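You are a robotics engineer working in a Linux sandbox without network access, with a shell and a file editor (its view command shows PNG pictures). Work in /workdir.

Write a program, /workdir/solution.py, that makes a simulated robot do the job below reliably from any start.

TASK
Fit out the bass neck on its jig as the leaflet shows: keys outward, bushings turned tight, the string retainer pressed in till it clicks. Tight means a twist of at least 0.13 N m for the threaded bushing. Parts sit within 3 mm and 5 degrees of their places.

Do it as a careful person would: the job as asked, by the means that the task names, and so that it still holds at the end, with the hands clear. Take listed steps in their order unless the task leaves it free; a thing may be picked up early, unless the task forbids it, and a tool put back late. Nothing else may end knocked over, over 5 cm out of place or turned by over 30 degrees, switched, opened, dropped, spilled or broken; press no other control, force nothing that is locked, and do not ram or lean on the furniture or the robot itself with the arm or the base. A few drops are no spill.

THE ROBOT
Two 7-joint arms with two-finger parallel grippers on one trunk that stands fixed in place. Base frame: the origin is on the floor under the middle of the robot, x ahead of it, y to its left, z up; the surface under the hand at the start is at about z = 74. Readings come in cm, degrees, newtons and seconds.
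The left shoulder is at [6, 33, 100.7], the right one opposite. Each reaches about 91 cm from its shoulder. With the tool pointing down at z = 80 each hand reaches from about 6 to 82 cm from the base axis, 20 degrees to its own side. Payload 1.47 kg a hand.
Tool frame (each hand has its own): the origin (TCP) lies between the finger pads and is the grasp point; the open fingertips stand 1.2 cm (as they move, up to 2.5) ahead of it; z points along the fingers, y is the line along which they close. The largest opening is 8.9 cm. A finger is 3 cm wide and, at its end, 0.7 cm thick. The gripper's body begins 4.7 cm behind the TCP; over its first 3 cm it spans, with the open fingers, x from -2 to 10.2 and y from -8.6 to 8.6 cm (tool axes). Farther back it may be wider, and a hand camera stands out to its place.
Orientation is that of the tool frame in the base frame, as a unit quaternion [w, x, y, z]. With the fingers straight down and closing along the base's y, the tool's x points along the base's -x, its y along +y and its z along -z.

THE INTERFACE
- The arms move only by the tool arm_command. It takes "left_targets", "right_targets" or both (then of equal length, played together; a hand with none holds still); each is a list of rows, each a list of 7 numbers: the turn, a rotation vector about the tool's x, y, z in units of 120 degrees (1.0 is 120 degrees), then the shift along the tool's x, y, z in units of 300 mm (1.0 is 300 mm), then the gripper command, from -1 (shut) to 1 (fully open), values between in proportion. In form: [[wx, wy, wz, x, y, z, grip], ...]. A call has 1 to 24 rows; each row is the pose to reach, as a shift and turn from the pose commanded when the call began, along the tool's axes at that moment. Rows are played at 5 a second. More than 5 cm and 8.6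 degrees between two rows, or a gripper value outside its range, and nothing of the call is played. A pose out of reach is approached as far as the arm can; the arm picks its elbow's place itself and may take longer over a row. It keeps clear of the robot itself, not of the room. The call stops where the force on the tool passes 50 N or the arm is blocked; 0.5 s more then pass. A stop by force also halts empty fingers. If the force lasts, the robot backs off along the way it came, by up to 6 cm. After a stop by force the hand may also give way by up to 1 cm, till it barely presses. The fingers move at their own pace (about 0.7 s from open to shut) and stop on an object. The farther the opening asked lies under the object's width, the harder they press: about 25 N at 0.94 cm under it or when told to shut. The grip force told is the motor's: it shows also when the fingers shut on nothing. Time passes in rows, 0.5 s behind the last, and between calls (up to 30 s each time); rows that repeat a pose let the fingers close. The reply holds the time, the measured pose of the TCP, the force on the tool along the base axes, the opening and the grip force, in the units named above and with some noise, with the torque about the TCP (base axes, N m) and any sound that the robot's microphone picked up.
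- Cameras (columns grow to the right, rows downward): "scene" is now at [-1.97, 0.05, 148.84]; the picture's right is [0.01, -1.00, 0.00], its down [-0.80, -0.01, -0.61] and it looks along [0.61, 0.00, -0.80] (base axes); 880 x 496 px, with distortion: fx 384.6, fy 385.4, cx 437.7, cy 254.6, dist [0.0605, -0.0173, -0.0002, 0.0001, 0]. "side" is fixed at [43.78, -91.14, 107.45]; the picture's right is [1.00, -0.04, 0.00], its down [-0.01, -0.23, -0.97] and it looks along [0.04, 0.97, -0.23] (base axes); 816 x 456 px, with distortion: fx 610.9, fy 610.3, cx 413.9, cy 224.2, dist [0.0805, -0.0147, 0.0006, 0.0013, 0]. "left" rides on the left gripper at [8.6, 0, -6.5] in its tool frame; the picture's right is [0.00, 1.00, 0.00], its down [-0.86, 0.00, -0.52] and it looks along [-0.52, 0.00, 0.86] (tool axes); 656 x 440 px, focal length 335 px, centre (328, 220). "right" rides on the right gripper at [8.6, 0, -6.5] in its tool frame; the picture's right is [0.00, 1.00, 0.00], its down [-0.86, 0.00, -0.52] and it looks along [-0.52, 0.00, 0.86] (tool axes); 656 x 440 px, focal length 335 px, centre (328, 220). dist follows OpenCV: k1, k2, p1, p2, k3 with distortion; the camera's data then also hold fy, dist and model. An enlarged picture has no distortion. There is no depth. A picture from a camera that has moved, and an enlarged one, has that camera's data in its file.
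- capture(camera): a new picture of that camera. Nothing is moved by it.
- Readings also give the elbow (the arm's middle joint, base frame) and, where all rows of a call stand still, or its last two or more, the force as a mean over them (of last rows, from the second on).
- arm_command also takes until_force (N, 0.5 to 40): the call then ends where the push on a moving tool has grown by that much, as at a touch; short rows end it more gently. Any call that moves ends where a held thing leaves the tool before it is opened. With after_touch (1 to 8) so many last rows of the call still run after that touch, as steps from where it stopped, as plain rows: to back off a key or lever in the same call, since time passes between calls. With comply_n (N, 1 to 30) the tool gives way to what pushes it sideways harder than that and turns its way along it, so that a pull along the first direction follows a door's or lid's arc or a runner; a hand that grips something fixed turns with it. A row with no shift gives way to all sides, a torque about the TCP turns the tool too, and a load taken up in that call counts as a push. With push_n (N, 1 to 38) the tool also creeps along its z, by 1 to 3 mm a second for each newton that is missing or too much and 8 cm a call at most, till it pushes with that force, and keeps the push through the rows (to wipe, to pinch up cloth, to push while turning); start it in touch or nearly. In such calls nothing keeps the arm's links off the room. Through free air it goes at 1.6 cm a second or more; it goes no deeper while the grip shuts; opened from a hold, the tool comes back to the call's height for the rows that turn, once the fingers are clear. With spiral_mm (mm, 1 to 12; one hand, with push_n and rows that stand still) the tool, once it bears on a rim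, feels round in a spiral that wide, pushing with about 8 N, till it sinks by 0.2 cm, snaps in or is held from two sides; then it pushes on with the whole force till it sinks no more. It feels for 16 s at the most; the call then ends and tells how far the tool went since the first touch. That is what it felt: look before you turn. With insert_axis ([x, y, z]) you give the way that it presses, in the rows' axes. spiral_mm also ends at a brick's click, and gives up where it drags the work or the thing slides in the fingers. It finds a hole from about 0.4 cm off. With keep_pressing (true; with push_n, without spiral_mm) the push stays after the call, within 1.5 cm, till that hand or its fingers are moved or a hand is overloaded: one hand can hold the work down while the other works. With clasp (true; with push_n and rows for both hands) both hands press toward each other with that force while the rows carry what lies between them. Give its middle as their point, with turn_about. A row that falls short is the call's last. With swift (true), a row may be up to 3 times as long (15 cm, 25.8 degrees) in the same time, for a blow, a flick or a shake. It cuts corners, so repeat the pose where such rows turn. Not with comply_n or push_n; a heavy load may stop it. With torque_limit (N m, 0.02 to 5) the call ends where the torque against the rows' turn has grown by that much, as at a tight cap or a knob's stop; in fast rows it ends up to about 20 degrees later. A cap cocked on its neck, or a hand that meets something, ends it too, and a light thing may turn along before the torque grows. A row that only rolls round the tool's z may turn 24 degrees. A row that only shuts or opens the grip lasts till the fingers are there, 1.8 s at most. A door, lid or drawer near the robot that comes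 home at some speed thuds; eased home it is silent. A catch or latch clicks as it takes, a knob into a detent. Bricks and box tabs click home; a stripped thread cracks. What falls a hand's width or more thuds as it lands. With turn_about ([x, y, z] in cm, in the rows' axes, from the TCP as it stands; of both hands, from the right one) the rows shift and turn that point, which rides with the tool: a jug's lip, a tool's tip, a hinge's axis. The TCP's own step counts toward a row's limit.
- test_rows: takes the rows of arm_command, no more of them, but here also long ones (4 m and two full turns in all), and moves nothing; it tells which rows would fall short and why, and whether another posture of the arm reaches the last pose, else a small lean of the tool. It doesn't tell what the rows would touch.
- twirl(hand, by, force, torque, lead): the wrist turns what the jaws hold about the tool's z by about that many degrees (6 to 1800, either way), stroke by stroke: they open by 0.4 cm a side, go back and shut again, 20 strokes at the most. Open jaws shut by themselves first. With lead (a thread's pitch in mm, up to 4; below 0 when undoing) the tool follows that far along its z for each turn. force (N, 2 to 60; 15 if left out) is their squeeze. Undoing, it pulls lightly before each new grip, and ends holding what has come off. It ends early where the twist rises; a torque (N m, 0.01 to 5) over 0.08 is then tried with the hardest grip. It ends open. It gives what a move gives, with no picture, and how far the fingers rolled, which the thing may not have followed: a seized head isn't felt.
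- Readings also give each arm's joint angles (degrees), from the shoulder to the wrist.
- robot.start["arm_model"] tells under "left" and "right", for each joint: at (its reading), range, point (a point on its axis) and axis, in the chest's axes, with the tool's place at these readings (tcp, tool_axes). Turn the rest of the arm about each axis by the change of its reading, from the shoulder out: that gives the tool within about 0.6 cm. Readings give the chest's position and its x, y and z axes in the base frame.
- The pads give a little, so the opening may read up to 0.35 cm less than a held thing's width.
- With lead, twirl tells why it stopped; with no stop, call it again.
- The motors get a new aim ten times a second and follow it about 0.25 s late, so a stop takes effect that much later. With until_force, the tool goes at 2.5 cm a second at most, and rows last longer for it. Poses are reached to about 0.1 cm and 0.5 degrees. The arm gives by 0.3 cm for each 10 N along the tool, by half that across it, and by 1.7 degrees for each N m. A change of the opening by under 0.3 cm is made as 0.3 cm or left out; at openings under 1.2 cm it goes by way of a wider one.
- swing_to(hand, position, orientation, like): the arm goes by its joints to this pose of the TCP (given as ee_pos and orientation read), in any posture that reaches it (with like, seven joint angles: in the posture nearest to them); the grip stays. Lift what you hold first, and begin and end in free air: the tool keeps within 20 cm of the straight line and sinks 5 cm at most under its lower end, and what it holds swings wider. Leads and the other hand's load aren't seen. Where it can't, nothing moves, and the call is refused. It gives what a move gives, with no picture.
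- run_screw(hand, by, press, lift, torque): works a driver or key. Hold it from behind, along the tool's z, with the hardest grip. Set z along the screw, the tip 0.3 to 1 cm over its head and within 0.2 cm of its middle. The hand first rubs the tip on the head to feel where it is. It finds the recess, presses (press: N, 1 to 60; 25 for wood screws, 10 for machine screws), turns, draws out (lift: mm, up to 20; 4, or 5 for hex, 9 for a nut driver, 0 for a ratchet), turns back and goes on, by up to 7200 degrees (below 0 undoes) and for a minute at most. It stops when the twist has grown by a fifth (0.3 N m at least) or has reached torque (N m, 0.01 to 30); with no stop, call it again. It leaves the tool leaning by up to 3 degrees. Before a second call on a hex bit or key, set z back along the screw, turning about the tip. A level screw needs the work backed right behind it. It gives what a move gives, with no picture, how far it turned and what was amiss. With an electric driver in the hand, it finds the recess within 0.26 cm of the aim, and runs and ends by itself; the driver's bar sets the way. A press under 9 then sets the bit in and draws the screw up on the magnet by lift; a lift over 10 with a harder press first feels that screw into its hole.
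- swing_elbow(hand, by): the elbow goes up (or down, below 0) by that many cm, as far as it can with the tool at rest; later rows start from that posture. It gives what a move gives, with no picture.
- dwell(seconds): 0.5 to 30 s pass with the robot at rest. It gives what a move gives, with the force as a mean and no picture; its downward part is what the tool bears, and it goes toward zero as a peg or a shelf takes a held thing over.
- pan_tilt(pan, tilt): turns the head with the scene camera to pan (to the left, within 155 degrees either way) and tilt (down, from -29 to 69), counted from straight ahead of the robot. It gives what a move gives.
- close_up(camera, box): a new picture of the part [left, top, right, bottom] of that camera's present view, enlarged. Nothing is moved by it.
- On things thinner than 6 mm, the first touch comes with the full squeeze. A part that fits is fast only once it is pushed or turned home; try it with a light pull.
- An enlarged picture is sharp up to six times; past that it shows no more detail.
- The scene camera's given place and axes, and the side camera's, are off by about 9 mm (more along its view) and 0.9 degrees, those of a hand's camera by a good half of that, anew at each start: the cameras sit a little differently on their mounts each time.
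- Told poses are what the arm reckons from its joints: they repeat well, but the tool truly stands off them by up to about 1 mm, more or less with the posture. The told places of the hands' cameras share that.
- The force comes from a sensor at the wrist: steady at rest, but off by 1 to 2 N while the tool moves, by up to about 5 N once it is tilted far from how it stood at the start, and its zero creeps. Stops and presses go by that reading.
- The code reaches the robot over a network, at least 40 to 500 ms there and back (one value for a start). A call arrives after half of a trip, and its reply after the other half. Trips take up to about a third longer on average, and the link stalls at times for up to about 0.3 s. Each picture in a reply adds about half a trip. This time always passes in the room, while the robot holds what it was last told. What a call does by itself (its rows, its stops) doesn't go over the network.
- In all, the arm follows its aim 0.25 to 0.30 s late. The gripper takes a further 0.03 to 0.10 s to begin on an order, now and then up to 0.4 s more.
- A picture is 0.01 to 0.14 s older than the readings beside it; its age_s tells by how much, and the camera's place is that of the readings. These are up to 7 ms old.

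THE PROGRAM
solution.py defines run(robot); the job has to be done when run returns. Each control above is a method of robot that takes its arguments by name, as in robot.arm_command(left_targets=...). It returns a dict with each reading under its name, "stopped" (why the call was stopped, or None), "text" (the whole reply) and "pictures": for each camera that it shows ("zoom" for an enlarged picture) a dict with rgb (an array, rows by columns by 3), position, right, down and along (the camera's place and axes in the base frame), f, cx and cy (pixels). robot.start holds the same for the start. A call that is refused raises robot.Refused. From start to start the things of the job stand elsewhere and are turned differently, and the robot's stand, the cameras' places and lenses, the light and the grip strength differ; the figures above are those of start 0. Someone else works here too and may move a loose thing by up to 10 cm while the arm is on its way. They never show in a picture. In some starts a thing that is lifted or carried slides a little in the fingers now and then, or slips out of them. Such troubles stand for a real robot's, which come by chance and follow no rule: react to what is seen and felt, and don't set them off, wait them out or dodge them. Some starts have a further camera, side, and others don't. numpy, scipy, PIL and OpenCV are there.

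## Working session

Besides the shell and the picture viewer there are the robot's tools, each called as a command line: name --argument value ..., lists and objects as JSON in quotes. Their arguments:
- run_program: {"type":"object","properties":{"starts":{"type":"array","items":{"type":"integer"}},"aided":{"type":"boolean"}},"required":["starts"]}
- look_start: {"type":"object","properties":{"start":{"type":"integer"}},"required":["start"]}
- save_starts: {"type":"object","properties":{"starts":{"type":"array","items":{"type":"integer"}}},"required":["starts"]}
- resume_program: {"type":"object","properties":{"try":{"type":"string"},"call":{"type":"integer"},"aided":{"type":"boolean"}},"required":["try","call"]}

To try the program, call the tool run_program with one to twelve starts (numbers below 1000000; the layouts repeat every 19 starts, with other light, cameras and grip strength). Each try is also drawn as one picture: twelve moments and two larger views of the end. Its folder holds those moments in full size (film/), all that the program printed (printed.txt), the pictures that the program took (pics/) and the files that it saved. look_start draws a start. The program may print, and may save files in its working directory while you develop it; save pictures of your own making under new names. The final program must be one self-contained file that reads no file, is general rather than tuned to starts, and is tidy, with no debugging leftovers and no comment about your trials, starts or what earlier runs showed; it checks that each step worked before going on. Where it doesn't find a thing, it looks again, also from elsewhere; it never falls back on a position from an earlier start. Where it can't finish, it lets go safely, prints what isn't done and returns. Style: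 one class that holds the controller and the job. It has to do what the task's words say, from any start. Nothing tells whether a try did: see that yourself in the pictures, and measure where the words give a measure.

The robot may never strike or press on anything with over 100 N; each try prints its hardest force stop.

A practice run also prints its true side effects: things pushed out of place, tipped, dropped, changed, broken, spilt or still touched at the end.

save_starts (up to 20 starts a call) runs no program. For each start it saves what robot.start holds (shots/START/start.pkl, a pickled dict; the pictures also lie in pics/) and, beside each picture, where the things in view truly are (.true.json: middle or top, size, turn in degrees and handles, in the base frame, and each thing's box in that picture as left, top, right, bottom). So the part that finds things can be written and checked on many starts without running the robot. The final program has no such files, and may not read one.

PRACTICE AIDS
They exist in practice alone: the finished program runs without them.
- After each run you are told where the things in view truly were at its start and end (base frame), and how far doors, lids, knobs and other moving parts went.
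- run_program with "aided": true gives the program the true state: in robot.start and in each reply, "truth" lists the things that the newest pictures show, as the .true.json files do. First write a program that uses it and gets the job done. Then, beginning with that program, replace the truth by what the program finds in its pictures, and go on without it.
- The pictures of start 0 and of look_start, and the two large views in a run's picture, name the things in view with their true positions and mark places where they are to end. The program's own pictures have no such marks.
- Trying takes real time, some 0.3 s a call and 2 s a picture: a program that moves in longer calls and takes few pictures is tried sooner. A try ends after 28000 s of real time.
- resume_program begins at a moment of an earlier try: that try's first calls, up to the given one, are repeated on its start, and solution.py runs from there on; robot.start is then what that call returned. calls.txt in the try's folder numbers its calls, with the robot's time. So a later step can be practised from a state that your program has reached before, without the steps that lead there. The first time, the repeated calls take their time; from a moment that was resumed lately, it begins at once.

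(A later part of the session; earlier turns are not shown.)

```bash
cd /workdir && cat src/c_vision.py src/c_zgrasps.py
```

```text
# --------------------------------------------------------------------------------- vision

def project(view, points):
    """Pixels of points given in the camera's axes."""
    return view.f * points[..., :2] / np.maximum(points[..., 2:], 0.5) + view.centre


def screened(points, eye, solids, margin):
    """Which points lie in or behind convex solids, grown by the margin, as seen from the eye."""
    hidden = np.zeros(len(points), bool)
    for planes in solids:
        outside = points @ planes[:, :3].T + planes[:, 3] - margin
        rate = (eye - points) @ planes[:, :3].T + 1e-9
        crossing = -outside / rate
        enter = np.where(rate < 0, crossing, 0).max(axis=1)
        hidden |= np.maximum(enter, 0) < np.where(rate > 0, crossing, 1).min(axis=1)
    return hidden


def outline_from(shape, eye):
    """Which edge samples show from the eye, given in the shape's axes."""
    facing = np.einsum("nkj,nj->nk", shape.normals, eye - shape.points) > 0
    shown = (facing[:, 0] != facing[:, 1]) | (facing.all(axis=1) & shape.crisp)
    shown[shown] = ~screened(shape.points[shown], eye, shape.planes, -0.02)
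    return shown


def in_sight(view, points, others=()):
    """Which points (base axes) lie in the picture, clear of the fingers and of other things."""
    pixels = project(view, apply(inv(view.camera), points))
    seen = (pixels > 6).all(axis=1) & (pixels < np.array(view.rgb.shape[1::-1]) - 6).all(axis=1)
    for frame, solids, margin in [(view.tool, view.fingers, 0.12), *others]:
        local = inv(frame)
        seen[seen] = ~screened(apply(local, points[seen]), apply(local, view.camera[:3, 3]), solids, margin)
    return seen


def find_edges(view, pixels, tangents, reach):
    """Search across each edge sample: the edge's offset, normal and strength, in pixels."""
    normals = tangents[:, ::-1] * [-1, 1]
    offsets = np.arange(-reach - 1.0, reach + 2.0)
    grid = (pixels[:, None, None] + normals[:, None, None] * offsets[:, None, None]
            + tangents[:, None, None] * np.array([-2.0, 0.0, 2.0])[:, None])
    grid = grid.astype(np.float32).reshape(len(pixels), -1, 2)
    profile = cv2.remap(view.soft, grid, None, cv2.INTER_LINEAR, borderMode=cv2.BORDER_REPLICATE)
    slope = norm(np.gradient(profile.reshape(len(pixels), -1, 3, 3).mean(axis=2), axis=1), axis=2)
    middle = slope[:, 1:-1]
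    peaks = middle * (middle >= slope[:, :-2]) * (middle >= slope[:, 2:])
    merit = np.sqrt(peaks) * np.exp(-(offsets[1:-1] / reach) ** 2)
    best, index = merit.argmax(axis=1) + 1, np.arange(len(pixels))
    before, peak, after = (slope[index, best + i] for i in (-1, 0, 1))
    fraction = np.clip(0.5 * (before - after) / (before - 2 * peak + after - 1e-9), -1, 1)
    strength = np.clip((peak - 0.08) / 0.25, 0, 1) * (merit.max(axis=1) > 0)
    return offsets[best] + fraction, normals, strength


def align(views, shape, placing, spread, reach, others=()):
    """Fit parameters to the edges in the views.

    placing(parameters, number) gives the shape's pose in the base frame as that view sees it, spread
    is each parameter's expected size and reach the farthest that an edge may be off, in cm. Returns
    the parameters, the length of the model's edges in sight and the share that the pictures bear out.
    """
    spread = np.asarray(spread, float)
    values = np.zeros(len(spread))
    for distance in [*np.geomspace(reach, 0.06, 6), 0.06]:
        errors, slopes, weights, lengths, scales = [], [], [], [], []
        for number, view in enumerate(views):
            frame = placing(values, number)
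            shown = outline_from(shape, apply(inv(frame), view.camera[:3, 3]))
            shown[shown] = in_sight(view, apply(frame, shape.points[shown]), others)
            if shown.sum() < 6:
                continue
            points, to_camera = shape.points[shown], inv(view.camera)
            pixels = project(view, apply(to_camera @ frame, points))
            tangents = project(view, apply(to_camera @ frame, points + 0.01 * shape.tangents[shown])) - pixels
            tangents /= norm(tangents, axis=1, keepdims=True) + 1e-9
            scale = view.f / np.median(apply(to_camera @ frame, points)[:, 2])
            search = int(max(2, round(distance * scale)))
            offsets, normals, strength = find_edges(view, pixels, tangents, search)
            shifted = [project(view, apply(to_camera @ placing(values + change, number), points)) - pixels
                       for change in 1e-2 * np.eye(len(values))]
            errors.append(offsets)
            slopes.append(100 * np.einsum("knj,nj->nk", np.array(shifted), normals))
            lengths.append(shape.lengths[shown])
            weights.append(strength * lengths[-1] / 0.25)
            scales.append(np.full(len(points), max(0.7, search / 4)))
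        if not errors:
            return values, 0.0, 0.0
        errors, slopes, weights, lengths, scales = map(np.concatenate, (errors, slopes, weights, lengths, scales))
        change = np.zeros(len(values))
        for _ in range(8):
            trust = weights / (scales ** 2 + (errors - slopes @ change) ** 2)
            change = np.linalg.solve(slopes.T @ (slopes * trust[:, None]) + np.diag(spread ** -2),
                                     slopes.T @ (trust * errors) - values / spread ** 2)
        values = values + change
    borne_out = 0.25 * np.sum(weights * (np.abs(errors - slopes @ change) < 2 * scales))
    return values, lengths.sum(), borne_out / lengths.sum()


ON_TABLE, ANYHOW = (1, 1, 0, 0, 0, 20), (1, 1, 1, 20, 20, 20)


def refine(views, kind, frame, spread=ON_TABLE, reach=0.3, others=(), axes=None, sway=0.0):
    """Fit a thing's pose to the views.

    The spread applies along the axes given, else the base's. Sway is how far each camera may stand
    off its told place. The fit's support is the share of the thing's edges that the pictures bear
    out; its evidence is the length of those edges less the length of the others.
    """
    free = np.flatnonzero(spread)
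    pivot = moved(np.eye(4), *frame[:3, 3]) if axes is None else axes
    rest = inv(pivot) @ frame

    def placing(values, number=None):
        vector = np.zeros(6)
        vector[free] = values[:len(free)]
        placed = pivot @ step(vector) @ rest
        if not sway or number is None:
            return placed
        return moved(placed, *views[number].camera[:3, :2] @ values[len(free):].reshape(-1, 2)[number])

    sizes = [*np.asarray(spread)[free], *([sway] * 2 * len(views) if sway else [])]
    values, length, support = align(views, SHAPES[kind], placing, sizes, reach, others)
    return SimpleNamespace(pose=placing(values), support=support, evidence=length * (2 * support - 1))


def best_fit(views, kind, starts, *arguments, **options):
    return max((refine(views, kind, start, *arguments, **options) for start in starts), key=lambda fit: fit.evidence)


def overhead(view, low, size, z, pitch):
    """The view redrawn on a level grid (rows along x, columns along y), and where it is valid."""
    x, y = np.meshgrid(low[0] + pitch * np.arange(size[0]), low[1] + pitch * np.arange(size[1]), indexing="ij")
    points = np.dstack([x, y, np.full_like(x, z)])
    local = apply(inv(view.camera), points)
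    soft = cv2.GaussianBlur(view.soft, (0, 0), 0.3 * pitch * view.f / np.median(local[..., 2]))
    image = cv2.remap(soft, project(view, local).astype(np.float32), None, cv2.INTER_LINEAR,
                      borderMode=cv2.BORDER_REPLICATE)
    coarse = points[::4, ::4]
    valid = in_sight(view, coarse.reshape(-1, 3)).reshape(coarse.shape[:2]).astype(np.float32)
    valid = cv2.resize(cv2.erode(valid, np.ones((3, 3))), size[::-1])
    return image, valid * (local[..., 2] / norm(local, axis=2)) ** 2 / norm(local, axis=2)


def edge_field(views, low, size, z, pitch):
    """Edge directions on a level grid as complex numbers at twice the angle, averaged over views."""
    total, weight = np.zeros(size, np.complex64), np.full(size, 1e-4, np.float32)
    for view in views:
        image, valid = overhead(view, low, size, z, pitch)
        slope = cv2.Sobel(image, -1, 0, 1, scale=1 / 8) + 1j * cv2.Sobel(image, -1, 1, 0, scale=1 / 8)
        field = (slope ** 2).sum(axis=2)
        total += valid * field / (np.abs(field) + 0.04)
        weight += valid
    field = total / weight
    return cv2.GaussianBlur(field.real, (0, 0), 0.7) + 1j * cv2.GaussianBlur(field.imag, (0, 0), 0.7)


def spot_field(views, low, size, z, pitch, tint):
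    """How far small spots stand out from their surroundings in a mix of the log colours, 0 to 1."""
    total, weight = np.zeros(size), np.full(size, 1e-4)
    disc = cv2.getStructuringElement(cv2.MORPH_ELLIPSE, (int(3 / pitch) | 1,) * 2)
    for view in views:
        image, valid = overhead(view, low, size, z, pitch)
        total += valid * np.tanh(4 * cv2.morphologyEx(np.log(image + 1) @ tint, cv2.MORPH_TOPHAT, disc)) ** 2
        weight += valid
    return total / weight


def spot_template(corners, size, pitch):
    """Plus over the solids' footprint and minus in a band round it, with the origin at cell 0."""
    inside = np.zeros(size, np.uint8)
    for solid in corners:
        cells = (solid[:, 1::-1] / pitch + np.array(size[::-1]) // 2) * 16
        cv2.fillConvexPoly(inside, cv2.convexHull(cells.astype(np.int32)), 1, shift=4)
    distance = cv2.distanceTransform(1 - inside, cv2.DIST_L2, 3) * pitch
    band = (distance > 0.15) & (distance < 0.8)
    return fft.ifftshift(inside / inside.sum() - band / band.sum())


def match(views, kind, resting, low, high, yaws, count, extent=12.0, pitch=0.125):
    """The best poses of a thing that rests in the given way, by correlating outline and tint."""
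    shape = SHAPES[kind]
    shown = outline_from(shape, apply(inv(resting), [0.1, 0.1, 500]))
    points, tangents = apply(resting, shape.points), shape.tangents @ resting[:3, :3].T
    shown &= (norm(points[:, :2], axis=1) < extent) & (np.abs(tangents[:, 2]) < 0.5)
    points, tangents, lengths = points[shown], tangents[shown], shape.lengths[shown]
    border = norm(points[:, :2], axis=1).max() + 1.5
    origin = np.asarray(low, float) - border
    size = tuple(fft.next_fast_len(int(n)) for n in (np.asarray(high) + border - origin) / pitch)
    layers = np.round(points[:, 2] / 0.4)
    layers = [layers == n for n in np.unique(layers) if lengths[layers == n].sum() > 0.06 * lengths.sum()]
    spectra = [fft.fft2(edge_field(views, origin, size, points[layer, 2].mean(), pitch)) for layer in layers]
    tint = LOOSE[kind].tint if kind in LOOSE else None
    if tint:
        spots = fft.fft2(spot_field(views, origin, size, points[:, 2].mean(), pitch, np.array(tint, float)))
    best, best_yaw = np.full(size, -1.0), np.zeros(size)
    for yaw in yaws:
        turn = np.exp(1j * np.radians(yaw))
        places = (points[:, 0] + 1j * points[:, 1]) * turn / pitch
        values = -((tangents[:, 0] + 1j * tangents[:, 1]) * turn) ** 2 * lengths / lengths.sum()
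        total = 0
        for layer, spectrum in zip(layers, spectra):
            template = np.zeros(size, np.complex64)
            cells = places[layer].real.round().astype(int), places[layer].imag.round().astype(int)
            np.add.at(template, cells, values[layer])
            total = total + spectrum * fft.fft2(template).conj()
        if tint:
            template = spot_template([apply(pose(yaw=yaw) @ resting, s) for s in shape.solids], size, pitch)
            total = (total + spots * fft.fft2(template).conj()) / 2
        score = fft.ifft2(total).real
        best_yaw[score > best], best = yaw, np.maximum(best, score)
    x, y = np.meshgrid(*(origin[i] + pitch * np.arange(size[i]) for i in range(2)), indexing="ij")
    best[(x < low[0]) | (x > high[0]) | (y < low[1]) | (y > high[1])] = -1
    found = []
    while len(found) < count and best.max() > 0:
        cell = np.unravel_index(best.argmax(), size)
        found.append((pose(x[cell], y[cell], 0, best_yaw[cell]) @ resting, best[cell]))
        best[np.hypot(x - x[cell], y - y[cell]) < 1.5] = -1
    return found


def candidates(views, kind, low, high, count, fallen=True, levels=(0,)):
    """Poses and scores of a loose thing, the best first: as it lies as a rule, or also after a fall."""
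    loose, found = LOOSE[kind], []
    for resting, z in product(loose.restings if fallen else loose.usual, levels):
        turns = range(0, loose.symmetry if tilt_of(resting) % 180 < 1 else 360, loose.turn)
        found += match(views, kind, moved(resting, z=z), low, high, turns, count)
    return sorted(found, key=lambda each: -each[1])


def fit_anyhow(views, kind, place, others):
    """Fit a thing that lies near a place in any way."""
    starts = [frame for frame, _ in candidates(views[:1], kind, place - 3, place + 3, 1, levels=LEVELS)]
    fit = best_fit(views, kind, starts, ANYHOW, 0.6, others, sway=SWAY)
    radii = [norm(np.delete(SHAPES[kind].corners, axis, axis=1), axis=1).max() for axis in range(3)]
    nudges = np.diag([0.6, 0.6, 0.6, *np.minimum(70 / np.array(radii), [15, 15, 25])])
    for _ in range(4):
        starts = [fit.pose @ step(nudge) for nudge in (*nudges, *-nudges, (0, 0, 0, 0, 0, 0))]
        fit, before = best_fit(views, kind, starts, ANYHOW, 0.4, others, sway=SWAY), fit
        if fit.support < before.support + 0.02:
            break
    return fit


def covers(thing, point, margin):
    """Whether a point lies within the margin of a thing's footprint."""
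    outline = cv2.convexHull(apply(thing.pose, SHAPES[thing.kind].corners)[:, :2].astype(np.float32))
    return cv2.pointPolygonTest(outline, (float(point[0]), float(point[1])), True) > -margin


def calibrate(views, jig, along):
    """Fit a hand camera's mount and the jig's pose to views of the jig's part at x = along."""
    spread = np.array([0.5, 0.5, 0.5, 0.7, 0.7, 0.7, 2, 2, 3])
    marks = level(rectangle(6, 6, along), PLATE_TOP)

    def jig_at(values):
        return jig @ pose(along + values[6], values[7], 0, values[8]) @ pose(-along)

    def placing(values, view):
        return view.camera @ inv(view.tool @ CAMERA_MOUNT @ step(values[:6])) @ jig_at(values)

    def misfit(values):
        misses = [project(view, apply(inv(view.camera) @ placing(values, view), marks))
                  - project(view, apply(inv(view.camera) @ frame, marks)) for view, frame in zip(views, rough)]
        return np.r_[np.ravel(misses) / 4, values / spread]

    middle, yaws = apply(jig, [along, 0, 0])[:2], yaw_of(jig) + np.arange(-3, 4)
    rough = [match([view], "jig", pose(-along, 0, TABLE), middle - 2.5, middle + 2.5, yaws, 1, 8)[0][0]
             for view in views]
    first = least_squares(misfit, np.zeros(9), loss="soft_l1").x
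    values, _, support = align(views, SHAPES["jig"], lambda change, n: placing(first + change, views[n]), spread, 0.3)
    return CAMERA_MOUNT @ step((first + values)[:6]), jig_at(first + values), support


# --------------------------------------------------------------------------------- grasps

def pinches(use, point, width, yaws, leans=(0,), rolls=(0,), asides=(0,), depth=0.0, spares=(1.0, 0.5), cost=0.0):
    """Grasps in a thing's axes, for one use: to fit it, give it to the other hand, move it or drag it.

    The tool points down the thing's z. It is turned by a yaw, rolled about its x, leant about its
    closing line and shifted aside along its x. Its fingertips reach past the point by the depth; with
    no depth, their lowest corner stays level with it. Spare is the extra opening on the way there.
    """
    grasps = []
    for yaw, lean, roll in product(yaws, leans, rolls):
        dip = 0 if depth else 1.3 * abs(np.sin(np.radians(lean))) + width / 2 * abs(np.sin(np.radians(roll)))
        turned = moved(downward(*point, yaw), z=dip) @ pose(roll=roll) @ pose(pitch=lean)
        grasps += [SimpleNamespace(use=use, width=width, opening=width + spare, cost=cost + abs(aside) - spare / 2,
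                                   hold=moved(turned, *turned[:3, :3] @ [aside, 0, depth - tip_ahead(width)]))
                   for aside, spare in product(asides, spares)]
    return grasps


ROUND, FLATS, SHIFTS = range(0, 360, 15), range(30, 390, 60), (0, -1, 1)
GRASPS = {
    "neck": [*(grasp for off in (0, -1.5, 1.5, -3, 3)
               for grasp in pinches("fit", (NECK_BALANCE + off, 0, 0.25), 4.8, (0, 180), (0, -15, 15, 30, 40),
                                    range(-16, 17, 4), spares=(2, 1), cost=abs(off))),
             *pinches("move", (NECK_BALANCE, 0, 1.35), 4.8, (0, 180), cost=3),
             *(grasp for use, along in (("drag heel", 25), ("drag heel", 31), ("drag headstock", 10))
               for grasp in pinches(use, (along, 0, FRETBOARD_TOP), 0, (90, 270), (15, 30, 45), spares=[0]))],
    "head": [*(grasp for yaw in ROUND for grasp in pinches("fit", (0, 0, 2.4), 0.9, [yaw], (0, -20, 20), spares=[1.4],
                                                           cost=abs(wrap(yaw - 90)) / 90)),
             *pinches("move", (0, 0, 2.2), 0.9, ROUND, (-60, -45, -30, 30, 45, 60), asides=SHIFTS, spares=[1.4]),
             *pinches("move", (0, 0, 0.7), 2.96, (90, 270), ROUND, asides=SHIFTS, depth=0.4, cost=1)],
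    "bushing": [*pinches("fit", (0, 0, 1.0), 1.7, FLATS),
                *pinches("give", (0, 0, -0.88), 1.3, ROUND, [-90], depth=0.4),
                *pinches("give", (0, 0, 0.62), 1.3, ROUND, [180]),
                *pinches("move", (0, 0, 1.0), 1.7, FLATS, asides=(-0.8, 0.8)),
                *pinches("move", (0, 0, 0.85), 2.13, ROUND, ROUND, asides=SHIFTS, depth=0.35, cost=1),
                *pinches("move", (0, 0, 0.8), 1.6, ROUND, [0], (-110, -90, -66, 66, 90, 110), SHIFTS, 0.4, [1.2], 3)],
    "nut": [*pinches("fit", (0, 0, 0.75), 0.6, (90, 270), spares=(1.2, 0.7)),
            *pinches("give", (0, 0, 0.6), 4.4, (0, 180), (-90, 180), depth=0.15),
            *pinches("move", (0, 0, 0.75), 0.6, (90, 270), asides=(-1.5, 1.5), spares=(1.2, 0.7)),
            *pinches("move", (0, 0, 0.45), 0.6, (90, 270), [180], asides=(0, -1.5, 1.5), spares=(1.2, 0.7)),
            *pinches("move", (0, 0, 0.6), 1.2, (90, 270), [0], (-90, 90), (0, -1.5, 1.5), depth=0.15),
            *pinches("move", (0, 0, 0.6), 4.4, (0, 180), (0, -90, 90, 180), asides=SHIFTS, depth=0.15, cost=1)],
    "retainer": [*pinches("fit", (0, 0, -0.14), 1.6, ROUND),
                 *pinches("give", (0, 0, -2.35), 0.4, ROUND, [-90], depth=0.5, spares=(1.2, 0.7)),
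                 *pinches("give", (0, 0, -0.85), 0.4, ROUND, [180], spares=[1.0]),
                 *pinches("give", (0, 0, -1.1), 0.4, ROUND, [180], asides=SHIFTS, spares=[1.0], cost=0.5),
                 *pinches("move", (0, 0, 0), 1.6, ROUND, ROUND, asides=SHIFTS, depth=0.4, cost=1),
                 *pinches("move", (0, 0, -0.6), 2.0, ROUND, [0], (-90, 90), SHIFTS, depth=0.5, cost=4)]}


def slant(tool):
    """What it costs that a tool does not point straight down; endless where it leans too far."""
    lean, roll = np.degrees(np.arccos(np.clip(-tool[2, 2], -1, 1))), np.degrees(np.arcsin(min(1, abs(tool[2, 1]))))
    return lean / 15 + roll / 4 if lean < 63 and roll < 30 else np.inf


def box_corners(boxes):
    return np.array([(box[i, 0], box[j, 1], box[k, 2]) for box in boxes for i, j, k in np.ndindex(2, 2, 2)])


def clearance(tool, opening, points, floor):
    """The least distance from the hand to the points; zero where it meets the floor that it works on."""
    boxes = hand_boxes(opening)
    if apply(tool, box_corners(boxes))[:, 2].min() < floor + 0.1:
        return 0.0
    local = apply(inv(tool), points[norm(points[:, :2] - tool[:2, 3], axis=1) < 14])
    return norm(np.maximum(boxes[:, :1] - local, local - boxes[:, 1:]).clip(0), axis=2).min(initial=9)


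def way_out(points, obstacles):
    """The least level shift that frees a thing's points from under the obstacles' points."""
    tree = KDTree(obstacles[obstacles[:, 2] > points[:, 2].min() + 1.3, :2])
    shifts = np.vstack([(0, 0), *(circle(radius, count=12) for radius in (0.7, 1.4, 2.1, 2.8))])
    return max(shifts, key=lambda shift: min(tree.query(points[:, :2] + shift)[0].min(), 0.5) - 0.05 * norm(shift))


def headroom(load, obstacles, margin):
    """How far the load's points must be raised to pass over the obstacles' points by the margin."""
    low, high = load[:, :2].min(axis=0) - 1, load[:, :2].max(axis=0) + 1
    obstacles = obstacles[((obstacles[:, :2] > low) & (obstacles[:, :2] < high)).all(axis=1)]
    pairs = KDTree(load[:, :2]).sparse_distance_matrix(KDTree(obstacles[:, :2]), 1.0, output_type="ndarray")
    overlap = obstacles[pairs["j"], 2] - load[pairs["i"], 2]
    return max(0, overlap.max(initial=-9) + margin, TABLE + PLATE_TOP + 0.6 - load[:, 2].min())
```

```bash
cd /workdir && cat src/d_motion.py src/e_finding.py
```

```text
# ------------------------------------------------------------------------- controller and job

class NeckFitter:
    """Drives both arms and does the job. A step that cannot be finished raises RuntimeError."""

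    def __init__(self, robot):
        self.robot = robot
        self.state = dict(robot.start)
        self.aim = {hand: self.tool(hand) for hand in HANDS}
        self.opening = {hand: WIDE_OPEN for hand in HANDS}
        self.mount = {hand: CAMERA_MOUNT for hand in HANDS}
        self.jig = {}
        self.things = []
        self.surveyed = False
        self.last_seen = {kind: [] for kind in GRASPS}
        self.ruled_out = []
        self.tried = []
        self.held = {}
        self.fitted = {}
        self.sounds = []

    # ------------------------------------------------------------------------- readings

    def call(self, control, **arguments):
        try:
            reply = getattr(self.robot, control)(**arguments)
        except self.robot.Refused as refusal:
            raise RuntimeError(f"{control} was refused: {refusal}") from refusal
        self.state.update(reply)
        if reply.get("heard"):
            self.sounds.append(reply["heard"])
        return reply

    def tool(self, hand):
        w, x, y, z = self.state[hand + "_orientation"]
        return step([*self.state[hand + "_ee_pos"], *Rotation.from_quat([x, y, z, w]).as_rotvec(degrees=True)])

    def width(self, hand):
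        return self.state[hand + "_width"]

    def force(self, hand):
        return np.array(self.state[hand + "_contact_force"])

    # ----------------------------------------------------------------------- kinematics

    def forward(self, hand, joints):
        """The tool's pose at these joint angles, and a point and the axis of each joint."""
        model = self.robot.start["arm_model"][hand]
        frame = np.eye(4)
        frame[:3] = np.c_[np.transpose(self.state["chest axes"]), self.state["chest position"]]
        points, axes = [], []
        for point, axis, turn in zip(model["point"], np.array(model["axis"]), joints - model["at"]):
            points.append(apply(frame, point))
            axes.append(frame[:3, :3] @ axis)
            joint = step([0, 0, 0, *axis / norm(axis) * turn])
            frame = frame @ moved(joint, *(point - apply(joint, point)))
        tool = np.eye(4)
        tool[:3] = np.c_[np.transpose(model["tool_axes"]), model["tcp"]]
        return frame @ tool, np.array(points), np.array(axes)

    def posture(self, hand, target):
        """The elbow-up joint angles for a tool pose, or None where it is out of reach."""
        wrist, camera = apply(target, [(0, 0, -25), (9, 0, -7)])
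        x, y, z = wrist - SHOULDER[hand]
        if norm([x, y, z]) > 76 or min(norm((each - SHOULDER[OTHER[hand]])[:2]) for each in (wrist, camera)) < KEEP_OFF:
            return None
        bearing = -SIDE[hand] * np.degrees(np.arctan2(y, x))
        bend = np.interp(np.hypot(x, y), [15, 70], [160, 50])
        roll = wrap(SIDE[hand] * yaw_of(target) + bearing + 180)
        joints = np.array([bearing, 100 - 0.75 * bend, 0, bend, 0, 60, roll])
        for _ in range(40):
            tool, points, axes = self.forward(hand, joints)
            miss = between(tool, target)
            miss = np.r_[tool[:3, :3] @ miss[:3], 20 * tool[:3, :3] @ np.radians(miss[3:])]
            if norm(miss) < 0.05:
                joints[6] = wrap(joints[6])
                limits = np.array(self.robot.start["arm_model"][hand]["range"])
                inside = (joints > limits[:, 0] + 8).all() and (joints < limits[:, 1] - 6).all()
                return joints if inside and joints[3] > 36 else None
            jacobian = np.r_[np.cross(axes, tool[:3, 3] - points).T, 20 * axes.T]
            jacobian[:, 2] = 0
            change = np.degrees(jacobian.T @ np.linalg.solve(jacobian @ jacobian.T + 0.5 * np.eye(6), miss))
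            joints += change * min(1, 20 / np.abs(change).max())
        return None

    # --------------------------------------------------------------------------- motion

    def send(self, hand, poses, **options):
        """Play tool poses as rows, and keep track of the pose that the arm is now told to hold."""
        grip = float(np.clip(2 * self.opening[hand] / WIDE_OPEN - 1, -1, 1))
        rows = [between(self.aim[hand], target) for target in poses]
        rows = [[*map(float, row[3:] / 120), *map(float, row[:3] / 30), grip] for row in rows]
        reply = self.call("arm_command", **{hand + "_targets": rows}, **options)
        reached = poses[-1]
        if reply["stopped"]:
            legs = zip([self.aim[hand], *poses], poses)
            reached = min((a @ step(share * between(a, b)) for a, b in legs for share in np.linspace(0, 1, 21)),
                          key=lambda each: norm(between(each, self.tool(hand)) * [1, 1, 1, 0.1, 0.1, 0.1]))
        miss = between(reached, self.tool(hand))
        astray = norm(miss[:3]) > 0.15 or norm(miss[3:]) > 1
        self.aim[hand] = reached @ step(miss * (1 if astray else 0.25))
        return reply

    def move(self, hand, *targets, pace=4.0, **options):
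        """Go along straight lines through the targets, pace cm to a row. False if stopped."""
        while targets:
            poses = []
            for start, target in zip([self.aim[hand], *targets], targets):
                change = between(start, target)
                count = int(np.ceil(max(norm(change[:3]) / pace, norm(change[3:]) / 8, 1e-3) - 1e-6))
                poses += [start @ step(change * (i + 1) / count) for i in range(count)]
            poses, targets = (poses + poses[-1:])[:24], poses[24:]
            if self.send(hand, poses, **options)["stopped"]:
                return False
        return True

    def grip(self, hand, opening):
        self.opening[hand] = opening
        self.send(hand, [self.aim[hand]] * 2)
        return self.width(hand)

    def swing(self, hand, target):
        """Take the empty hand to a pose in free air, in the elbow-up posture."""
        joints = self.posture(hand, target)
        if joints is None:
            raise RuntimeError(f"the {hand} hand cannot reach {target[:3, 3].round()}")
        x, y, z, w = Rotation.from_matrix(target[:3, :3]).as_quat()
        self.call("swing_to", hand=hand, position=target[:3, 3].tolist(),
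                  orientation=[float(v) for v in (w, x, y, z)], like=joints.tolist())
        self.aim[hand] = self.tool(hand)

    def rise(self, hand):
        """Draw the hand straight up into free air."""
        if self.aim[hand][2, 3] < TABLE + FREE_AIR - 1.5:
            self.move(hand, at_height(self.aim[hand], TABLE + FREE_AIR))

    def travel(self, hand, target):
        """Take the empty hand to a pose by way of free air, with the other hand out of its way."""
        self.park(OTHER[hand])
        self.rise(hand)
        low = target[2, 3] < TABLE + FREE_AIR - 1.5
        self.swing(hand, at_height(target, TABLE + FREE_AIR) if low else target)
        if low and not self.move(hand, target):
            raise RuntimeError(f"the {hand} hand met something on its way down")

    def park(self, hand):
        rest = downward(32, 45 * SIDE[hand], TABLE + 28, 120 * SIDE[hand])
        if norm(between(self.tool(hand), rest)[:3]) > 1:
            self.rise(hand)
            self.swing(hand, rest)

    # -------------------------------------------------------------------------- pictures

    def look(self, hand, point=None, span=None):
        """A picture from a hand camera, enlarged round a point so that it is span cm high."""
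        if point is None:
            picture = self.call("capture", camera=hand)["pictures"][hand]
        else:
            x, y, depth = apply(inv(self.tool(hand) @ self.mount[hand]), point)
            half = np.array([328, 220]) * np.clip(335 * span / depth / 440, 1 / 6, 1)
            middle = np.clip([328 + 335 * x / depth, 220 + 335 * y / depth], half, [656, 440] - half)
            box = [int(round(v)) for v in (*middle - half, *middle + half)]
            picture = self.call("close_up", camera=hand, box=box)["pictures"]["zoom"]
        axes = Rotation.from_matrix(np.c_[picture["right"], picture["down"], picture["along"]]).as_matrix()
        tool = self.tool(hand)
        tool[:3, :3] = axes @ CAMERA_MOUNT[:3, :3].T
        return SimpleNamespace(
            hand=hand, tool=tool, camera=tool @ self.mount[hand], rgb=picture["rgb"], f=picture["f"],
            centre=np.array([picture["cx"], picture["cy"]]) - 0.5,
            soft=cv2.GaussianBlur(np.sqrt(picture["rgb"].astype(np.float32)), (0, 0), 0.9),
            fingers=[box_planes(*box) for box in hand_boxes(self.width(hand))[:-1]])

    def look_from(self, hand, options, point=None, span=None):
        """A picture from the first of the tool poses that the hand reaches with its elbow in free air."""
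        for target in options:
            joints = self.posture(hand, target)
            if joints is not None and joints[1] > -55 and joints[3] < 160:
                with suppress(RuntimeError):
                    self.travel(hand, target)
                    return self.look(hand, point, span)
        raise RuntimeError(f"the {hand} hand cannot look from {options[0][:3, 3].round()}")

    def look_down(self, hand, point, span=None):
        """A picture from above: enlarged round the point, or a wide one with the fingers to one side."""
        height, aside = (24, 0) if span else (36, 5)
        options = [pose(*point, yaw * SIDE[hand] + 90, roll=180 + oblique) @ pose(0, 0, -height, roll=tilt)
                   @ pose(y=aside) @ inv(CAMERA_MOUNT)
                   for oblique, tilt in ((0, 0), (0, 15), (20, 0), (-20, 0)) for yaw in (180, 135, 90, 45, 0)]
        return self.look_from(hand, options, point if span else None, span)

    def look_at(self, hand, point, yaw, height, span, aside=0.0):
        """An enlarged picture of a point, with the fingers pointing down from a height above it."""
        options = [downward(*point, yaw + turn) @ pose(pitch=lean) @ pose(0.6 * height - 4.7, aside, -height)
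                   for turns in ((0, 40, -40, 80, -80), (120, -120, 180)) for lean in (0, 15, -15, 30) for turn in turns]
        return self.look_from(hand, options, point, span)

    # --------------------------------------------------------------------------- finding

    def find_jig(self):
        """Find the jig, then calibrate each hand's camera on the end of it that lies nearer."""
        for x, y in ((58, 17), (44, 17), (72, 17), (58, -5), (58, 35)):
            view = self.look_down("left", (x, y, TABLE))
            found = match([view], "jig", pose(z=TABLE), (x - 18, y - 25), (x + 18, y + 25), range(-111, -68, 3), 1)
            if found and found[0][1] > 0.6:
                break
        else:
            raise RuntimeError("the jig was not found")
        jig = refine([view], "jig", found[0][0]).pose
        for hand, along in (("left", 0), ("right", CRADLE)):
            point, side = apply(jig, [along, 0, PLATE_TOP]), SIDE[hand]
            views = [self.look_at(hand, point, yaw * side, height, 13, aside * side)
                     for yaw, height, aside in ((200, 18, 8), (200, 13, -8), (110, 13, 0), (20, 13, 8), (20, 20, -8))]
            self.mount[hand], jig, support = calibrate(views, jig, along)
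            if support < 0.5:
                raise RuntimeError(f"the {hand} camera could not be calibrated")
            self.jig[hand] = jig
        self.things = [SimpleNamespace(kind="jig", pose=self.jig["left"], fixed=True)]
        return self.things[0]

    def on_jig(self, along, across):
        return apply(self.jig["left"], [along, across, 0])

    def missing(self, kind):
        return LOOSE[kind].count - sum(thing.kind == kind for thing in self.things)

    def survey(self):
        """Find every loose thing afresh, looking from further places while any is missing."""
        rounds = ([("left", -12, -9), ("left", -3, 11), ("left", 13, -9), ("right", 37, -9), ("right", 33, 11)],
                  [("right", 44, 0), ("right", 24, -4), ("left", 2, -14), ("left", -20, 4), ("left", 14, 8)])
        corners = apply(self.jig["left"], WORK_AREA)[:, :2]
        low, high = corners.min(axis=0), corners.max(axis=0)
        views, before = [], [thing for thing in self.things if not thing.fixed]
        for places in rounds:
            views += [self.look_down(hand, self.on_jig(along, across)) for hand, along, across in places]
            self.things = [thing for thing in self.things if thing.fixed]
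            for kind in filter(self.missing, LOOSE):
                self.spot(kind, candidates(views, kind, low, high, 25, fallen=False))
            if not any(map(self.missing, GRASPS)):
                break
        for kind in filter(self.missing, GRASPS):
            lost = [thing.pose for thing in before if thing.kind == kind and self.is_new(kind, thing.pose, [kind])]
            self.last_seen[kind] = lost or self.last_seen[kind]
            self.search(kind, candidates(views, kind, low, high, 10, levels=LEVELS))
        self.surveyed = True

    def is_new(self, kind, frame, rivals):
        """Whether a place is neither known to be wrong nor taken by a thing of the rival kinds."""
        return not (any(covers(thing, frame[:3, 3], 0.3) for thing in self.things if thing.kind in rivals)
                    or any(kind == other and apart(frame, place) < 1.5 for other, place in self.ruled_out))

    def spot(self, kind, found):
        """Add the missing things of a kind that plainly lie on the table."""
        for frame, score in found:
            if self.missing(kind) and score > LOOSE[kind].least and self.is_new(kind, frame, ["jig", *GRASPS]):
                self.things.append(SimpleNamespace(kind=kind, pose=frame, fixed=False))

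    def search(self, kind, found):
        """Look closely for a thing that has fallen over or onto others: where it was last, then round about."""
        last = self.last_seen[kind]
        found.sort(key=lambda each: min((apart(each[0], frame) for frame in last), default=0) / 60 - each[1])
        places = [frame for frame in last if off_table(kind, frame) < LEVELS[1]] + [frame for frame, _ in found]
        for frame in islice((each for each in places if self.missing(kind) and self.is_new(kind, each, [kind])), 6):
            thing = SimpleNamespace(kind=kind, pose=frame, fixed=False)
            with suppress(RuntimeError):
                self.inspect("left" if frame[1, 3] > -5 else "right", thing)
                if self.is_new(kind, thing.pose, [kind]):
                    self.things.append(thing)

    def screens(self, *left_out):
        """The known things that may hide an edge, for the fitting functions."""
        return [(thing.pose, SHAPES[thing.kind].planes, 0.08) for thing in self.things
                if not any(thing is each for each in left_out)]

    def close_views(self, hand, point, span):
        """Enlarged pictures of a point from all the sides that can be reached, by this hand first."""
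        for each, yaw in product((hand, OTHER[hand]), (None, 90, 200)):
            with suppress(RuntimeError):
                yield self.look_at(each, point, yaw * SIDE[each], 13, span) if yaw else self.look_down(each, point, span)

    def inspect(self, hand, thing):
        """Look closely at a thing from several sides and correct its pose, however it lies."""
        kind, place, others = thing.kind, thing.pose[:2, 3], self.screens(thing)
        sights = self.close_views(hand, moved(thing.pose, z=0.5)[:3, 3], LOOSE[kind].span + 3)
        views = list(islice(sights, 2))
        starts = [thing.pose, *(frame for frame, _ in candidates(views[:1], kind, place - 2, place + 2, 1))]
        fit = best_fit(views, kind, starts, ON_TABLE, 0.3, others, sway=SWAY)
        if views and (fit.support < 0.72 or off_table(kind, fit.pose)):
            views += islice(sights, 1)
            spread = ANYHOW if off_table(kind, fit.pose) else ON_TABLE
            fit = refine(views, kind, fit.pose, spread, 0.3, others, sway=SWAY)
            free = fit_anyhow(views, kind, place, others)
            if free.evidence > fit.evidence and (spread == ANYHOW or free.support > fit.support + 0.1):
                fit = free
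        if fit.support < 0.6:
            self.ruled_out.append((kind, thing.pose))
            raise RuntimeError(f"the {kind} is not where it was seen")
        thing.pose = fit.pose

    def nearest(self, kind, goal):
        """The loose thing of a kind that is the least way off a goal."""
        if not self.surveyed:
            self.survey()
        loose = [thing for thing in self.things if thing.kind == kind and not thing.fixed]
        if not loose:
            raise RuntimeError(f"no {kind} was found")
        return min(loose, key=lambda each: apart(each.pose, goal) - 100 * off_table(kind, each.pose)
                   + (kind == "head") * abs(wrap(yaw_of(each.pose) - yaw_of(goal))) / 10)
```

```bash
cd /workdir && cat src/f_handling.py
```

```text
    # -------------------------------------------------------------------------- planning

    def obstacles(self, *left_out):
        """Points on all known things, and on a fence round the work area that stands for the rest."""
        (left, near, _), (right, far, _) = WORK_AREA
        rails = [np.linspace(a, b, 60) for z in (3, 6, 9) for a, b in (
            ((left - 5, near, z), (left - 5, far, z)), ((right + 5, near, z), (right + 5, far, z)),
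            ((left, far + z / 2, z), (right, far + z / 2, z)))]
        return np.vstack([apply(self.jig["left"], np.vstack(rails)),
                          *(points_of(thing) for thing in self.things if not any(thing is each for each in left_out))])

    def wrist_roll(self, hand, tool):
        """The last joint's angle at a pose; None unless the hand also reaches the free air above it."""
        for target in (at_height(tool, TABLE + FREE_AIR), tool):
            joints = self.posture(hand, target)
            if joints is None or abs(joints[6]) > 150:
                return None
        return joints[6]

    def choose_grasp(self, hands, thing, uses, goals=(), frame=None):
        """The best grasp with which a hand can take the thing and bring it to one of the goals, if any.

        The thing lies at the frame if one is given. The grasp names its hand and its goal; it is
        None where there is no way. A grasp that has failed counts for less, and is left out after twice.
        """
        frame = thing.pose if frame is None else frame
        obstacles = self.obstacles(thing)
        floor = TABLE + off_table(thing.kind, frame)
        options = [(grasp.cost + slant(frame @ grasp.hold), grasp) for grasp in GRASPS[thing.kind] if grasp.use in uses]
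        best, least = None, np.inf
        for cost, grasp in sorted(options, key=lambda option: option[0]):
            if cost >= least:
                break
            tool = frame @ grasp.hold
            ends = [goal for goal in goals or [frame] if slant(goal @ grasp.hold) < np.inf]
            room = clearance(tool, grasp.opening, obstacles, floor) if ends else 0
            if room < 0.08:
                continue
            if "move" in uses:
                ends = [goal for goal in ends if clearance(goal @ grasp.hold, grasp.opening, obstacles, TABLE) > 0.08]
            for rank, hand in enumerate(hands):
                failures = sum(hand == other and norm(between(tool, each) * [1, 1, 1, 0.05, 0.05, 0.05]) < 1
                               for other, each in self.tried)
                extra = rank / 2 + 4 * max(0, 0.6 - room) + (1.5 * failures if failures < 2 else np.inf)
                first = self.wrist_roll(hand, tool) if ends and cost + extra < least else None
                for goal in [] if first is None else ends:
                    last = self.wrist_roll(hand, goal @ grasp.hold)
                    total = np.inf if last is None else cost + extra + abs(last - first) / 150 + abs(last) / 500
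                    if total < least:
                        best, least = SimpleNamespace(**vars(grasp), hand=hand, goal=goal, total=total), total
        return best

    def free_places(self, thing):
        """Groups of poses on the open bench where the thing could rest; the best first."""
        obstacles = KDTree(np.r_[self.obstacles(thing), seated_heads(self.jig["left"])][:, :2])
        if thing.kind == "neck":
            spots = [(-14, 0), (-16, 0), *product((13.5, 15, 17), (0, -4, -8))]
            places = [self.jig["left"] @ pose(along, across, 0, turn) for across, turn in spots for along in (0, 5, -5)]
            return [[place] for place in places
                    if obstacles.query(apply(place, SHAPES["neck"].points)[:, :2])[0].min() > 0.6]
        places = [self.on_jig(along, across)[:2] for along in range(0, 30, 2) for across in (-15, -13, -11, -9, 9, 11)]
        needed = 7 if thing.kind == "head" else 4.5
        places.sort(key=lambda place: abs(place[1] - 2) / 30 + place[0] / 60 - min(obstacles.query(place)[0], needed))
        spins = [pose(yaw=spin) for spin in range(0, 360, LOOSE[thing.kind].symmetry)]
        restings = [max((resting @ spin for spin in spins), key=lambda each: each[2, :3] @ thing.pose[2, :3])
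                    for resting in LOOSE[thing.kind].restings]
        restings.append(settled(thing.kind, moved(thing.pose, *-thing.pose[:3, 3])))
        return [[pose(*place, 0, turn) @ resting for turn in range(0, 360, 45)]
                for resting in restings for place in places[:6:2]]

    def direct_grasp(self, thing, goals, frame=None):
        """A grasp to fit the thing at one of the goals or, where it is overturned, to hand it over."""
        frame = thing.pose if frame is None else frame
        if tilt_of(frame) > 45:
            return self.choose_grasp(["right"], thing, ["give"], frame=frame)
        return self.choose_grasp(HANDS if thing.kind == "neck" else ["left"], thing, ["fit"], goals, frame)

    def moving_grasp(self, thing, goals):
        """A grasp to set the thing down in the open, if possible so that a direct grasp can follow."""
        for anyhow, group in product((False, True), self.free_places(thing)):
            places = [place for place in group if anyhow or self.direct_grasp(thing, goals, place)]
            grasp = places and self.choose_grasp(HANDS, thing, ["fit", "give", "move"], places)
            if grasp:
                grasp.use = "move"
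                return grasp
        self.tried.clear()
        raise RuntimeError(f"neither hand can get at the {thing.kind}")

    def dragging_grasp(self, neck, goals):
        """A way to draw one end of the neck nearer, so that it turns about the other end and can be gripped."""
        jig, obstacles = KDTree(points_of(self.fitted["jig"])[:, :2]), self.obstacles(neck)
        ranked = []
        for use, pivot, sense in (("drag heel", 0, 1), ("drag headstock", CRADLE, -1)):
            for turn in np.arange(2, 22, 2) * sense * np.sign(neck.pose[1, 0]):
                place = neck.pose @ pose(pivot, 0, 0, turn) @ pose(-pivot)
                points = apply(place, SHAPES["neck"].points)
                if jig.query(points[:, :2])[0].min() < 1.2 or norm(way_out(points, obstacles)) > 1:
                    break
                grasp = self.direct_grasp(neck, goals, place)
                ranked.append((grasp.total if grasp else points[:, 0].mean(), use, place))
        for _, use, place in sorted(ranked, key=lambda each: each[0]):
            if grasp := self.choose_grasp(HANDS, neck, [use], [place]):
                return grasp
        self.tried.clear()
        raise RuntimeError("the neck is out of reach")

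    # -------------------------------------------------------------------------- handling

    def take(self, thing, plan):
        """Look at a thing, grip it as the plan then says and lift it clear. Returns the grasp."""
        self.inspect(plan().hand, thing)
        grasp, others = plan(), self.screens(thing)
        hand, tool = grasp.hand, thing.pose @ grasp.hold
        self.tried.append((hand, tool))
        self.opening[hand] = grasp.opening
        self.travel(hand, moved(tool, z=4))
        view = self.look(hand, apply(tool, [0, 0, 2]), LOOSE[thing.kind].span)
        fit = refine([view], thing.kind, thing.pose, (0.3, 0.3, 0, 0, 0, 3), 0.25, others)
        if fit.support < 0.45:
            raise RuntimeError(f"the {thing.kind} has moved")
        thing.pose = fit.pose
        if not self.move(hand, thing.pose @ grasp.hold, until_force=5):
            raise RuntimeError(f"the fingers met something over the {thing.kind}")
        self.grip(hand, 0)
        shift, origin = np.zeros(2), []
        if not off_table(thing.kind, thing.pose):
            shift = way_out(points_of(thing), self.obstacles(thing))
            origin = [moved(thing.pose, *shift)]
        self.held[hand] = SimpleNamespace(thing=thing, width=grasp.width, pose=inv(grasp.hold), origin=origin)
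        self.check_hold(hand)
        start = self.aim[hand]
        sideways = [moved(start, z=0.15), moved(start, *shift, 0.15)] if shift.any() else []
        self.move(hand, *sideways, moved(start, *shift, 1.2), pace=1)
        self.check_hold(hand)
        self.tried.pop()
        self.ruled_out.clear()
        return grasp

    def check_hold(self, hand):
        held = self.held[hand]
        held.thing.pose = self.tool(hand) @ held.pose
        if not -0.3 < self.width(hand) - held.width < 0.25:
            raise RuntimeError(f"the {held.thing.kind} is not properly in the fingers")

    def sight_held(self, hand):
        """Measure how the held thing sits in the fingers. Returns the view."""
        self.check_hold(hand)
        held = self.held[hand]
        kind = held.thing.kind
        view = self.look(hand, apply(self.tool(hand), [1, 0, 2.5]), LOOSE[kind].span)
        pads = view.tool @ pose(z=2)
        fit = refine([view], kind, view.tool @ held.pose, (0.1, 0.1, 0, 0, 0, 2), 0.15, axes=pads)
        slides = [(0, 0)] if fit.support > 0.7 else product((0, -0.7, 0.7), (0, 0.5, 1, 1.5))
        starts = [view.tool @ moved(held.pose, x, 0, z) for x, z in slides]
        slid = best_fit([view], kind, starts, (0.4, 0.1, 0.4, 2, 8, 8), 0.4, axes=pads)
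        if slid.support > fit.support + 0.08 and slid.evidence > fit.evidence:
            fit = slid
        if fit.support < 0.5:
            raise RuntimeError(f"the {kind} has slipped in the fingers")
        held.pose, held.thing.pose = inv(view.tool) @ fit.pose, fit.pose
        return view

    def carry(self, hand, goal):
        """Bring the held thing to a pose, just high enough to clear what lies on the way."""
        held, start = self.held[hand], self.aim[hand]
        target = goal @ inv(held.pose)
        joints, now = self.posture(hand, target), self.state[hand + "_joint angles"]
        if joints is None:
            raise RuntimeError(f"the {hand} hand cannot bring the {held.thing.kind} to its place")
        turn = SIDE[hand] * (joints[6] - now[6] - joints[0] + now[0])
        turn += wrap(yaw_of(target) - yaw_of(start) - turn)
        shift, lean = target[:3, 3] - start[:3, 3], between(start, pose(yaw=-turn) @ target)[3:]
        count = int(np.ceil(max(norm(shift) / 2.5, (abs(turn) + norm(lean)) / 7, 1)))
        path = []
        for share in np.arange(count + 1) / count:
            frame = pose(yaw=share * turn) @ start @ step([0, 0, 0, *share * lean])
            path.append(moved(frame, *(start[:3, 3] + share * shift - frame[:3, 3])))
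        load = np.r_[apply(held.pose, SHAPES[held.thing.kind].points), box_corners(hand_boxes(held.width))]
        obstacles = self.obstacles(held.thing)
        margin = 2.8 if held.thing.kind == "neck" else 0.8
        lifts = [headroom(apply(frame, load), obstacles, margin) for frame in path]
        lifts = [max(lift - 1.5 * max(0, abs(i - k) - 1) for k, lift in enumerate(lifts)) for i in range(len(path))]
        arrived = self.move(hand, *(moved(frame, z=lift) for frame, lift in zip(path, lifts)), target, pace=3)
        self.check_hold(hand)
        if not arrived or norm(between(self.tool(hand), target)[:3]) > 1:
            raise RuntimeError(f"the {held.thing.kind} was held up on its way")

    def lower(self, hand, goal, start, force=4):
        """Lower the held thing from a height over its goal till it touches. Returns its height then."""
        held = self.held[hand]
        target = goal @ inv(held.pose)
        self.move(hand, moved(target, z=start), pace=1.5)
        self.move(hand, moved(target, z=-0.4), pace=0.25, until_force=force)
        self.check_hold(hand)
        return held.thing.pose[2, 3] - goal[2, 3]

    def release(self, hand, spare=1.0):
        """Open the fingers a little. Returns the thing."""
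        held = self.held.pop(hand)
        held.thing.pose = self.tool(hand) @ held.pose
        self.grip(hand, self.width(hand) + spare)
        return held.thing

    def put_down(self, hand, place):
        self.carry(hand, moved(place, z=1.8))
        self.lower(hand, place, 1.5)
        self.release(hand).pose = place
        self.rise(hand)

    def insert(self, hand, goal, rim, entered, force=4, base=None, parallax=0.0):
        """Put the held thing into its seat, trying round about while it lands on the rim.

        Rim and entered are the thing's heights over the seat when it lies on the rim and when it is
        surely in. The seat's pose is corrected by the sight of the base that bears it, and returned.
        Parallax is how much farther from the camera the tool has to go than the picture tells.
        """
        for offset in [(0, 0), (0, 0), *circle(0.05, count=6), *circle(0.1, count=8)]:
            view, seat = self.sight_held(hand), goal
            if base:
                fit = refine([view], base.kind, base.pose, (0.1, 0.1, 0, 0, 0, 0.2), 0.15, self.screens(base))
                seat = fit.pose @ inv(base.pose) @ goal
            height = self.lower(hand, moved(seat, *offset - parallax * view.tool[:2, 0]), rim + 0.3, force)
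            if height < entered:
                return seat
            self.move(hand, moved(self.aim[hand], z=max(0.5, rim + 0.7 - height)), pace=1)
        raise RuntimeError(f"the {self.held[hand].thing.kind} did not go in")

    def press(self, point, force):
        """Press on a point with the shut left fingertips. Returns how far over the point they stay."""
        tool = downward(*point, 180) @ pose(z=-tip_ahead(0))
        if apart(self.aim["left"], tool) > 3:
            self.travel("left", at_height(tool, TABLE + FREE_AIR))
        self.move("left", at_height(self.aim["left"], max(self.aim["left"][2, 3], tool[2, 3] + 2.5)))
        self.grip("left", 0)
        self.move("left", moved(tool, z=2.5), moved(tool, z=1.0))
        self.send("left", [moved(tool, z=z) for z in np.linspace(1.0, -0.2 - GIVE * force, 24)], until_force=force)
        height = self.tool("left")[2, 3] - tool[2, 3]
        self.move("left", moved(tool, z=3))
        return height

    def move_into_the_open(self, thing, goals=()):
        grasp = self.take(thing, partial(self.moving_grasp, thing, goals))
        self.put_down(grasp.hand, grasp.goal)

    def clear_away(self, kind, frames, *kept):
        """Move the small loose things into the open that are in the way of a thing at these poses."""
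        space = KDTree(np.vstack([apply(frame, SHAPES[kind].points) for frame in frames])[:, :2])
        for thing in self.things:
            small = thing.kind in GRASPS and thing.kind != "neck"
            loose = not (thing.fixed or any(thing is each for each in kept))
            if small and loose and space.query(points_of(thing)[:, :2])[0].min() < 1:
                self.move_into_the_open(thing)

    def drag_nearer(self, neck, goals):
        """Press the shut fingertips on a neck that lies too far off to be gripped, and draw it in."""
        grasp = self.dragging_grasp(neck, goals)
        change = between(neck.pose, grasp.goal)
        places = [neck.pose @ step(share * change) for share in np.linspace(0, 1, 17)]
        self.clear_away("neck", places)
        tools = [place @ grasp.hold for place in places]
        self.opening[grasp.hand] = 0
        self.travel(grasp.hand, moved(tools[0], z=1))
        stroke = [tools[0], moved(tools[0], z=-0.8), *(moved(tool, z=-1.5) for tool in tools), moved(tools[-1], z=2)]
        if self.send(grasp.hand, stroke, until_force=35)["stopped"]:
            raise RuntimeError("the neck could not be drawn nearer")
        self.rise(grasp.hand)
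        neck.pose = grasp.goal

    def fetch(self, thing, goals):
        """Get a loose thing into a hand that can bring it to one of the goals. Returns the hand and that goal."""
        for _ in range(4):
            grasp = self.take(thing, lambda: self.direct_grasp(thing, goals) or self.moving_grasp(thing, goals))
            if grasp.use == "fit":
                return grasp.hand, grasp.goal
            if grasp.use == "give":
                self.hand_over()
                hold = inv(self.held["left"].pose)
                return "left", min(goals, key=lambda goal: abs(wrap(yaw_of(goal @ hold) - 175)))
            self.put_down(grasp.hand, grasp.goal)
        raise RuntimeError(f"neither hand can get at the {thing.kind}")

    def hand_over(self):
        """Pass an overturned thing from the right hand to the left hand, which takes it by its top."""
        held = self.held["right"]
        thing, turn = held.thing, angle(-held.pose[:3, 2], [0, 0, 1])
        place = np.clip(self.jig["left"][0, 3] - 10, 45, 56), 0, TABLE + np.interp(turn, [90, 180], [9, 20])
        giving = downward(*place, 90) @ pose(pitch=-turn / 2) @ pose(*-held.pose[:3, 3])
        if thing.pose[1, 3] > 0:
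            self.carry("right", moved(thing.pose, *(place - thing.pose[:3, 3])))
        self.carry("right", giving @ held.pose)
        facing = giving @ pose(0, 0, 0, 180, -turn)
        grasp = min((each for each in GRASPS[thing.kind] if each.use == "fit"),
                    key=lambda each: norm(between(facing, thing.pose @ each.hold)[3:]))
        self.grip("left", grasp.width + 1.8)
        self.swing("left", thing.pose @ grasp.hold @ pose(0, 3, -7))
        views = [self.look("left", thing.pose[:3, 3], LOOSE[thing.kind].span)]
        self.move("left", thing.pose @ grasp.hold @ pose(z=-2.5))
        views.append(self.look("left", thing.pose[:3, 3], LOOSE[thing.kind].span))
        self.check_hold("right")
        fingers = [(self.tool("right"), [box_planes(*box) for box in hand_boxes(held.width)], 0.08)]
        starts = [thing.pose, *(moved(thing.pose, *giving[:3, 2] * slide) for slide in (0.3, 0.6))]
        fit = best_fit(views, thing.kind, starts, (0.3, 0.3, 0.3, 4, 4, 4), 0.4, fingers)
        if fit.support < 0.5 or not self.move("left", fit.pose @ grasp.hold, until_force=4):
            raise RuntimeError(f"the {thing.kind} could not be handed over")
        self.grip("left", 0)
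        self.held["left"] = SimpleNamespace(thing=thing, width=grasp.width, pose=inv(grasp.hold), origin=[])
        self.check_hold("left")
        self.release("right", 2)
        self.move("right", self.aim["right"] @ pose(z=-6))
        self.park("right")
        self.sight_held("left")

    def let_go(self):
        """Put down whatever the hands still hold, and raise them."""
        if len(self.held) == 2:
            self.release("left", 2)
            self.move("left", self.aim["left"] @ pose(z=-6))
        for hand, held in list(self.held.items()):
            held.width = self.width(hand)
            if held.width > 0.2:
                with suppress(RuntimeError):
                    self.park(OTHER[hand])
                    for place in held.origin + sum(self.free_places(held.thing), []):
                        tool = place @ inv(held.pose)
                        if slant(tool) < np.inf and self.wrist_roll(hand, tool) is not None:
                            self.put_down(hand, place)
                            break
            if hand in self.held:
                self.release(hand)
        for hand in HANDS:
            self.rise(hand)
```

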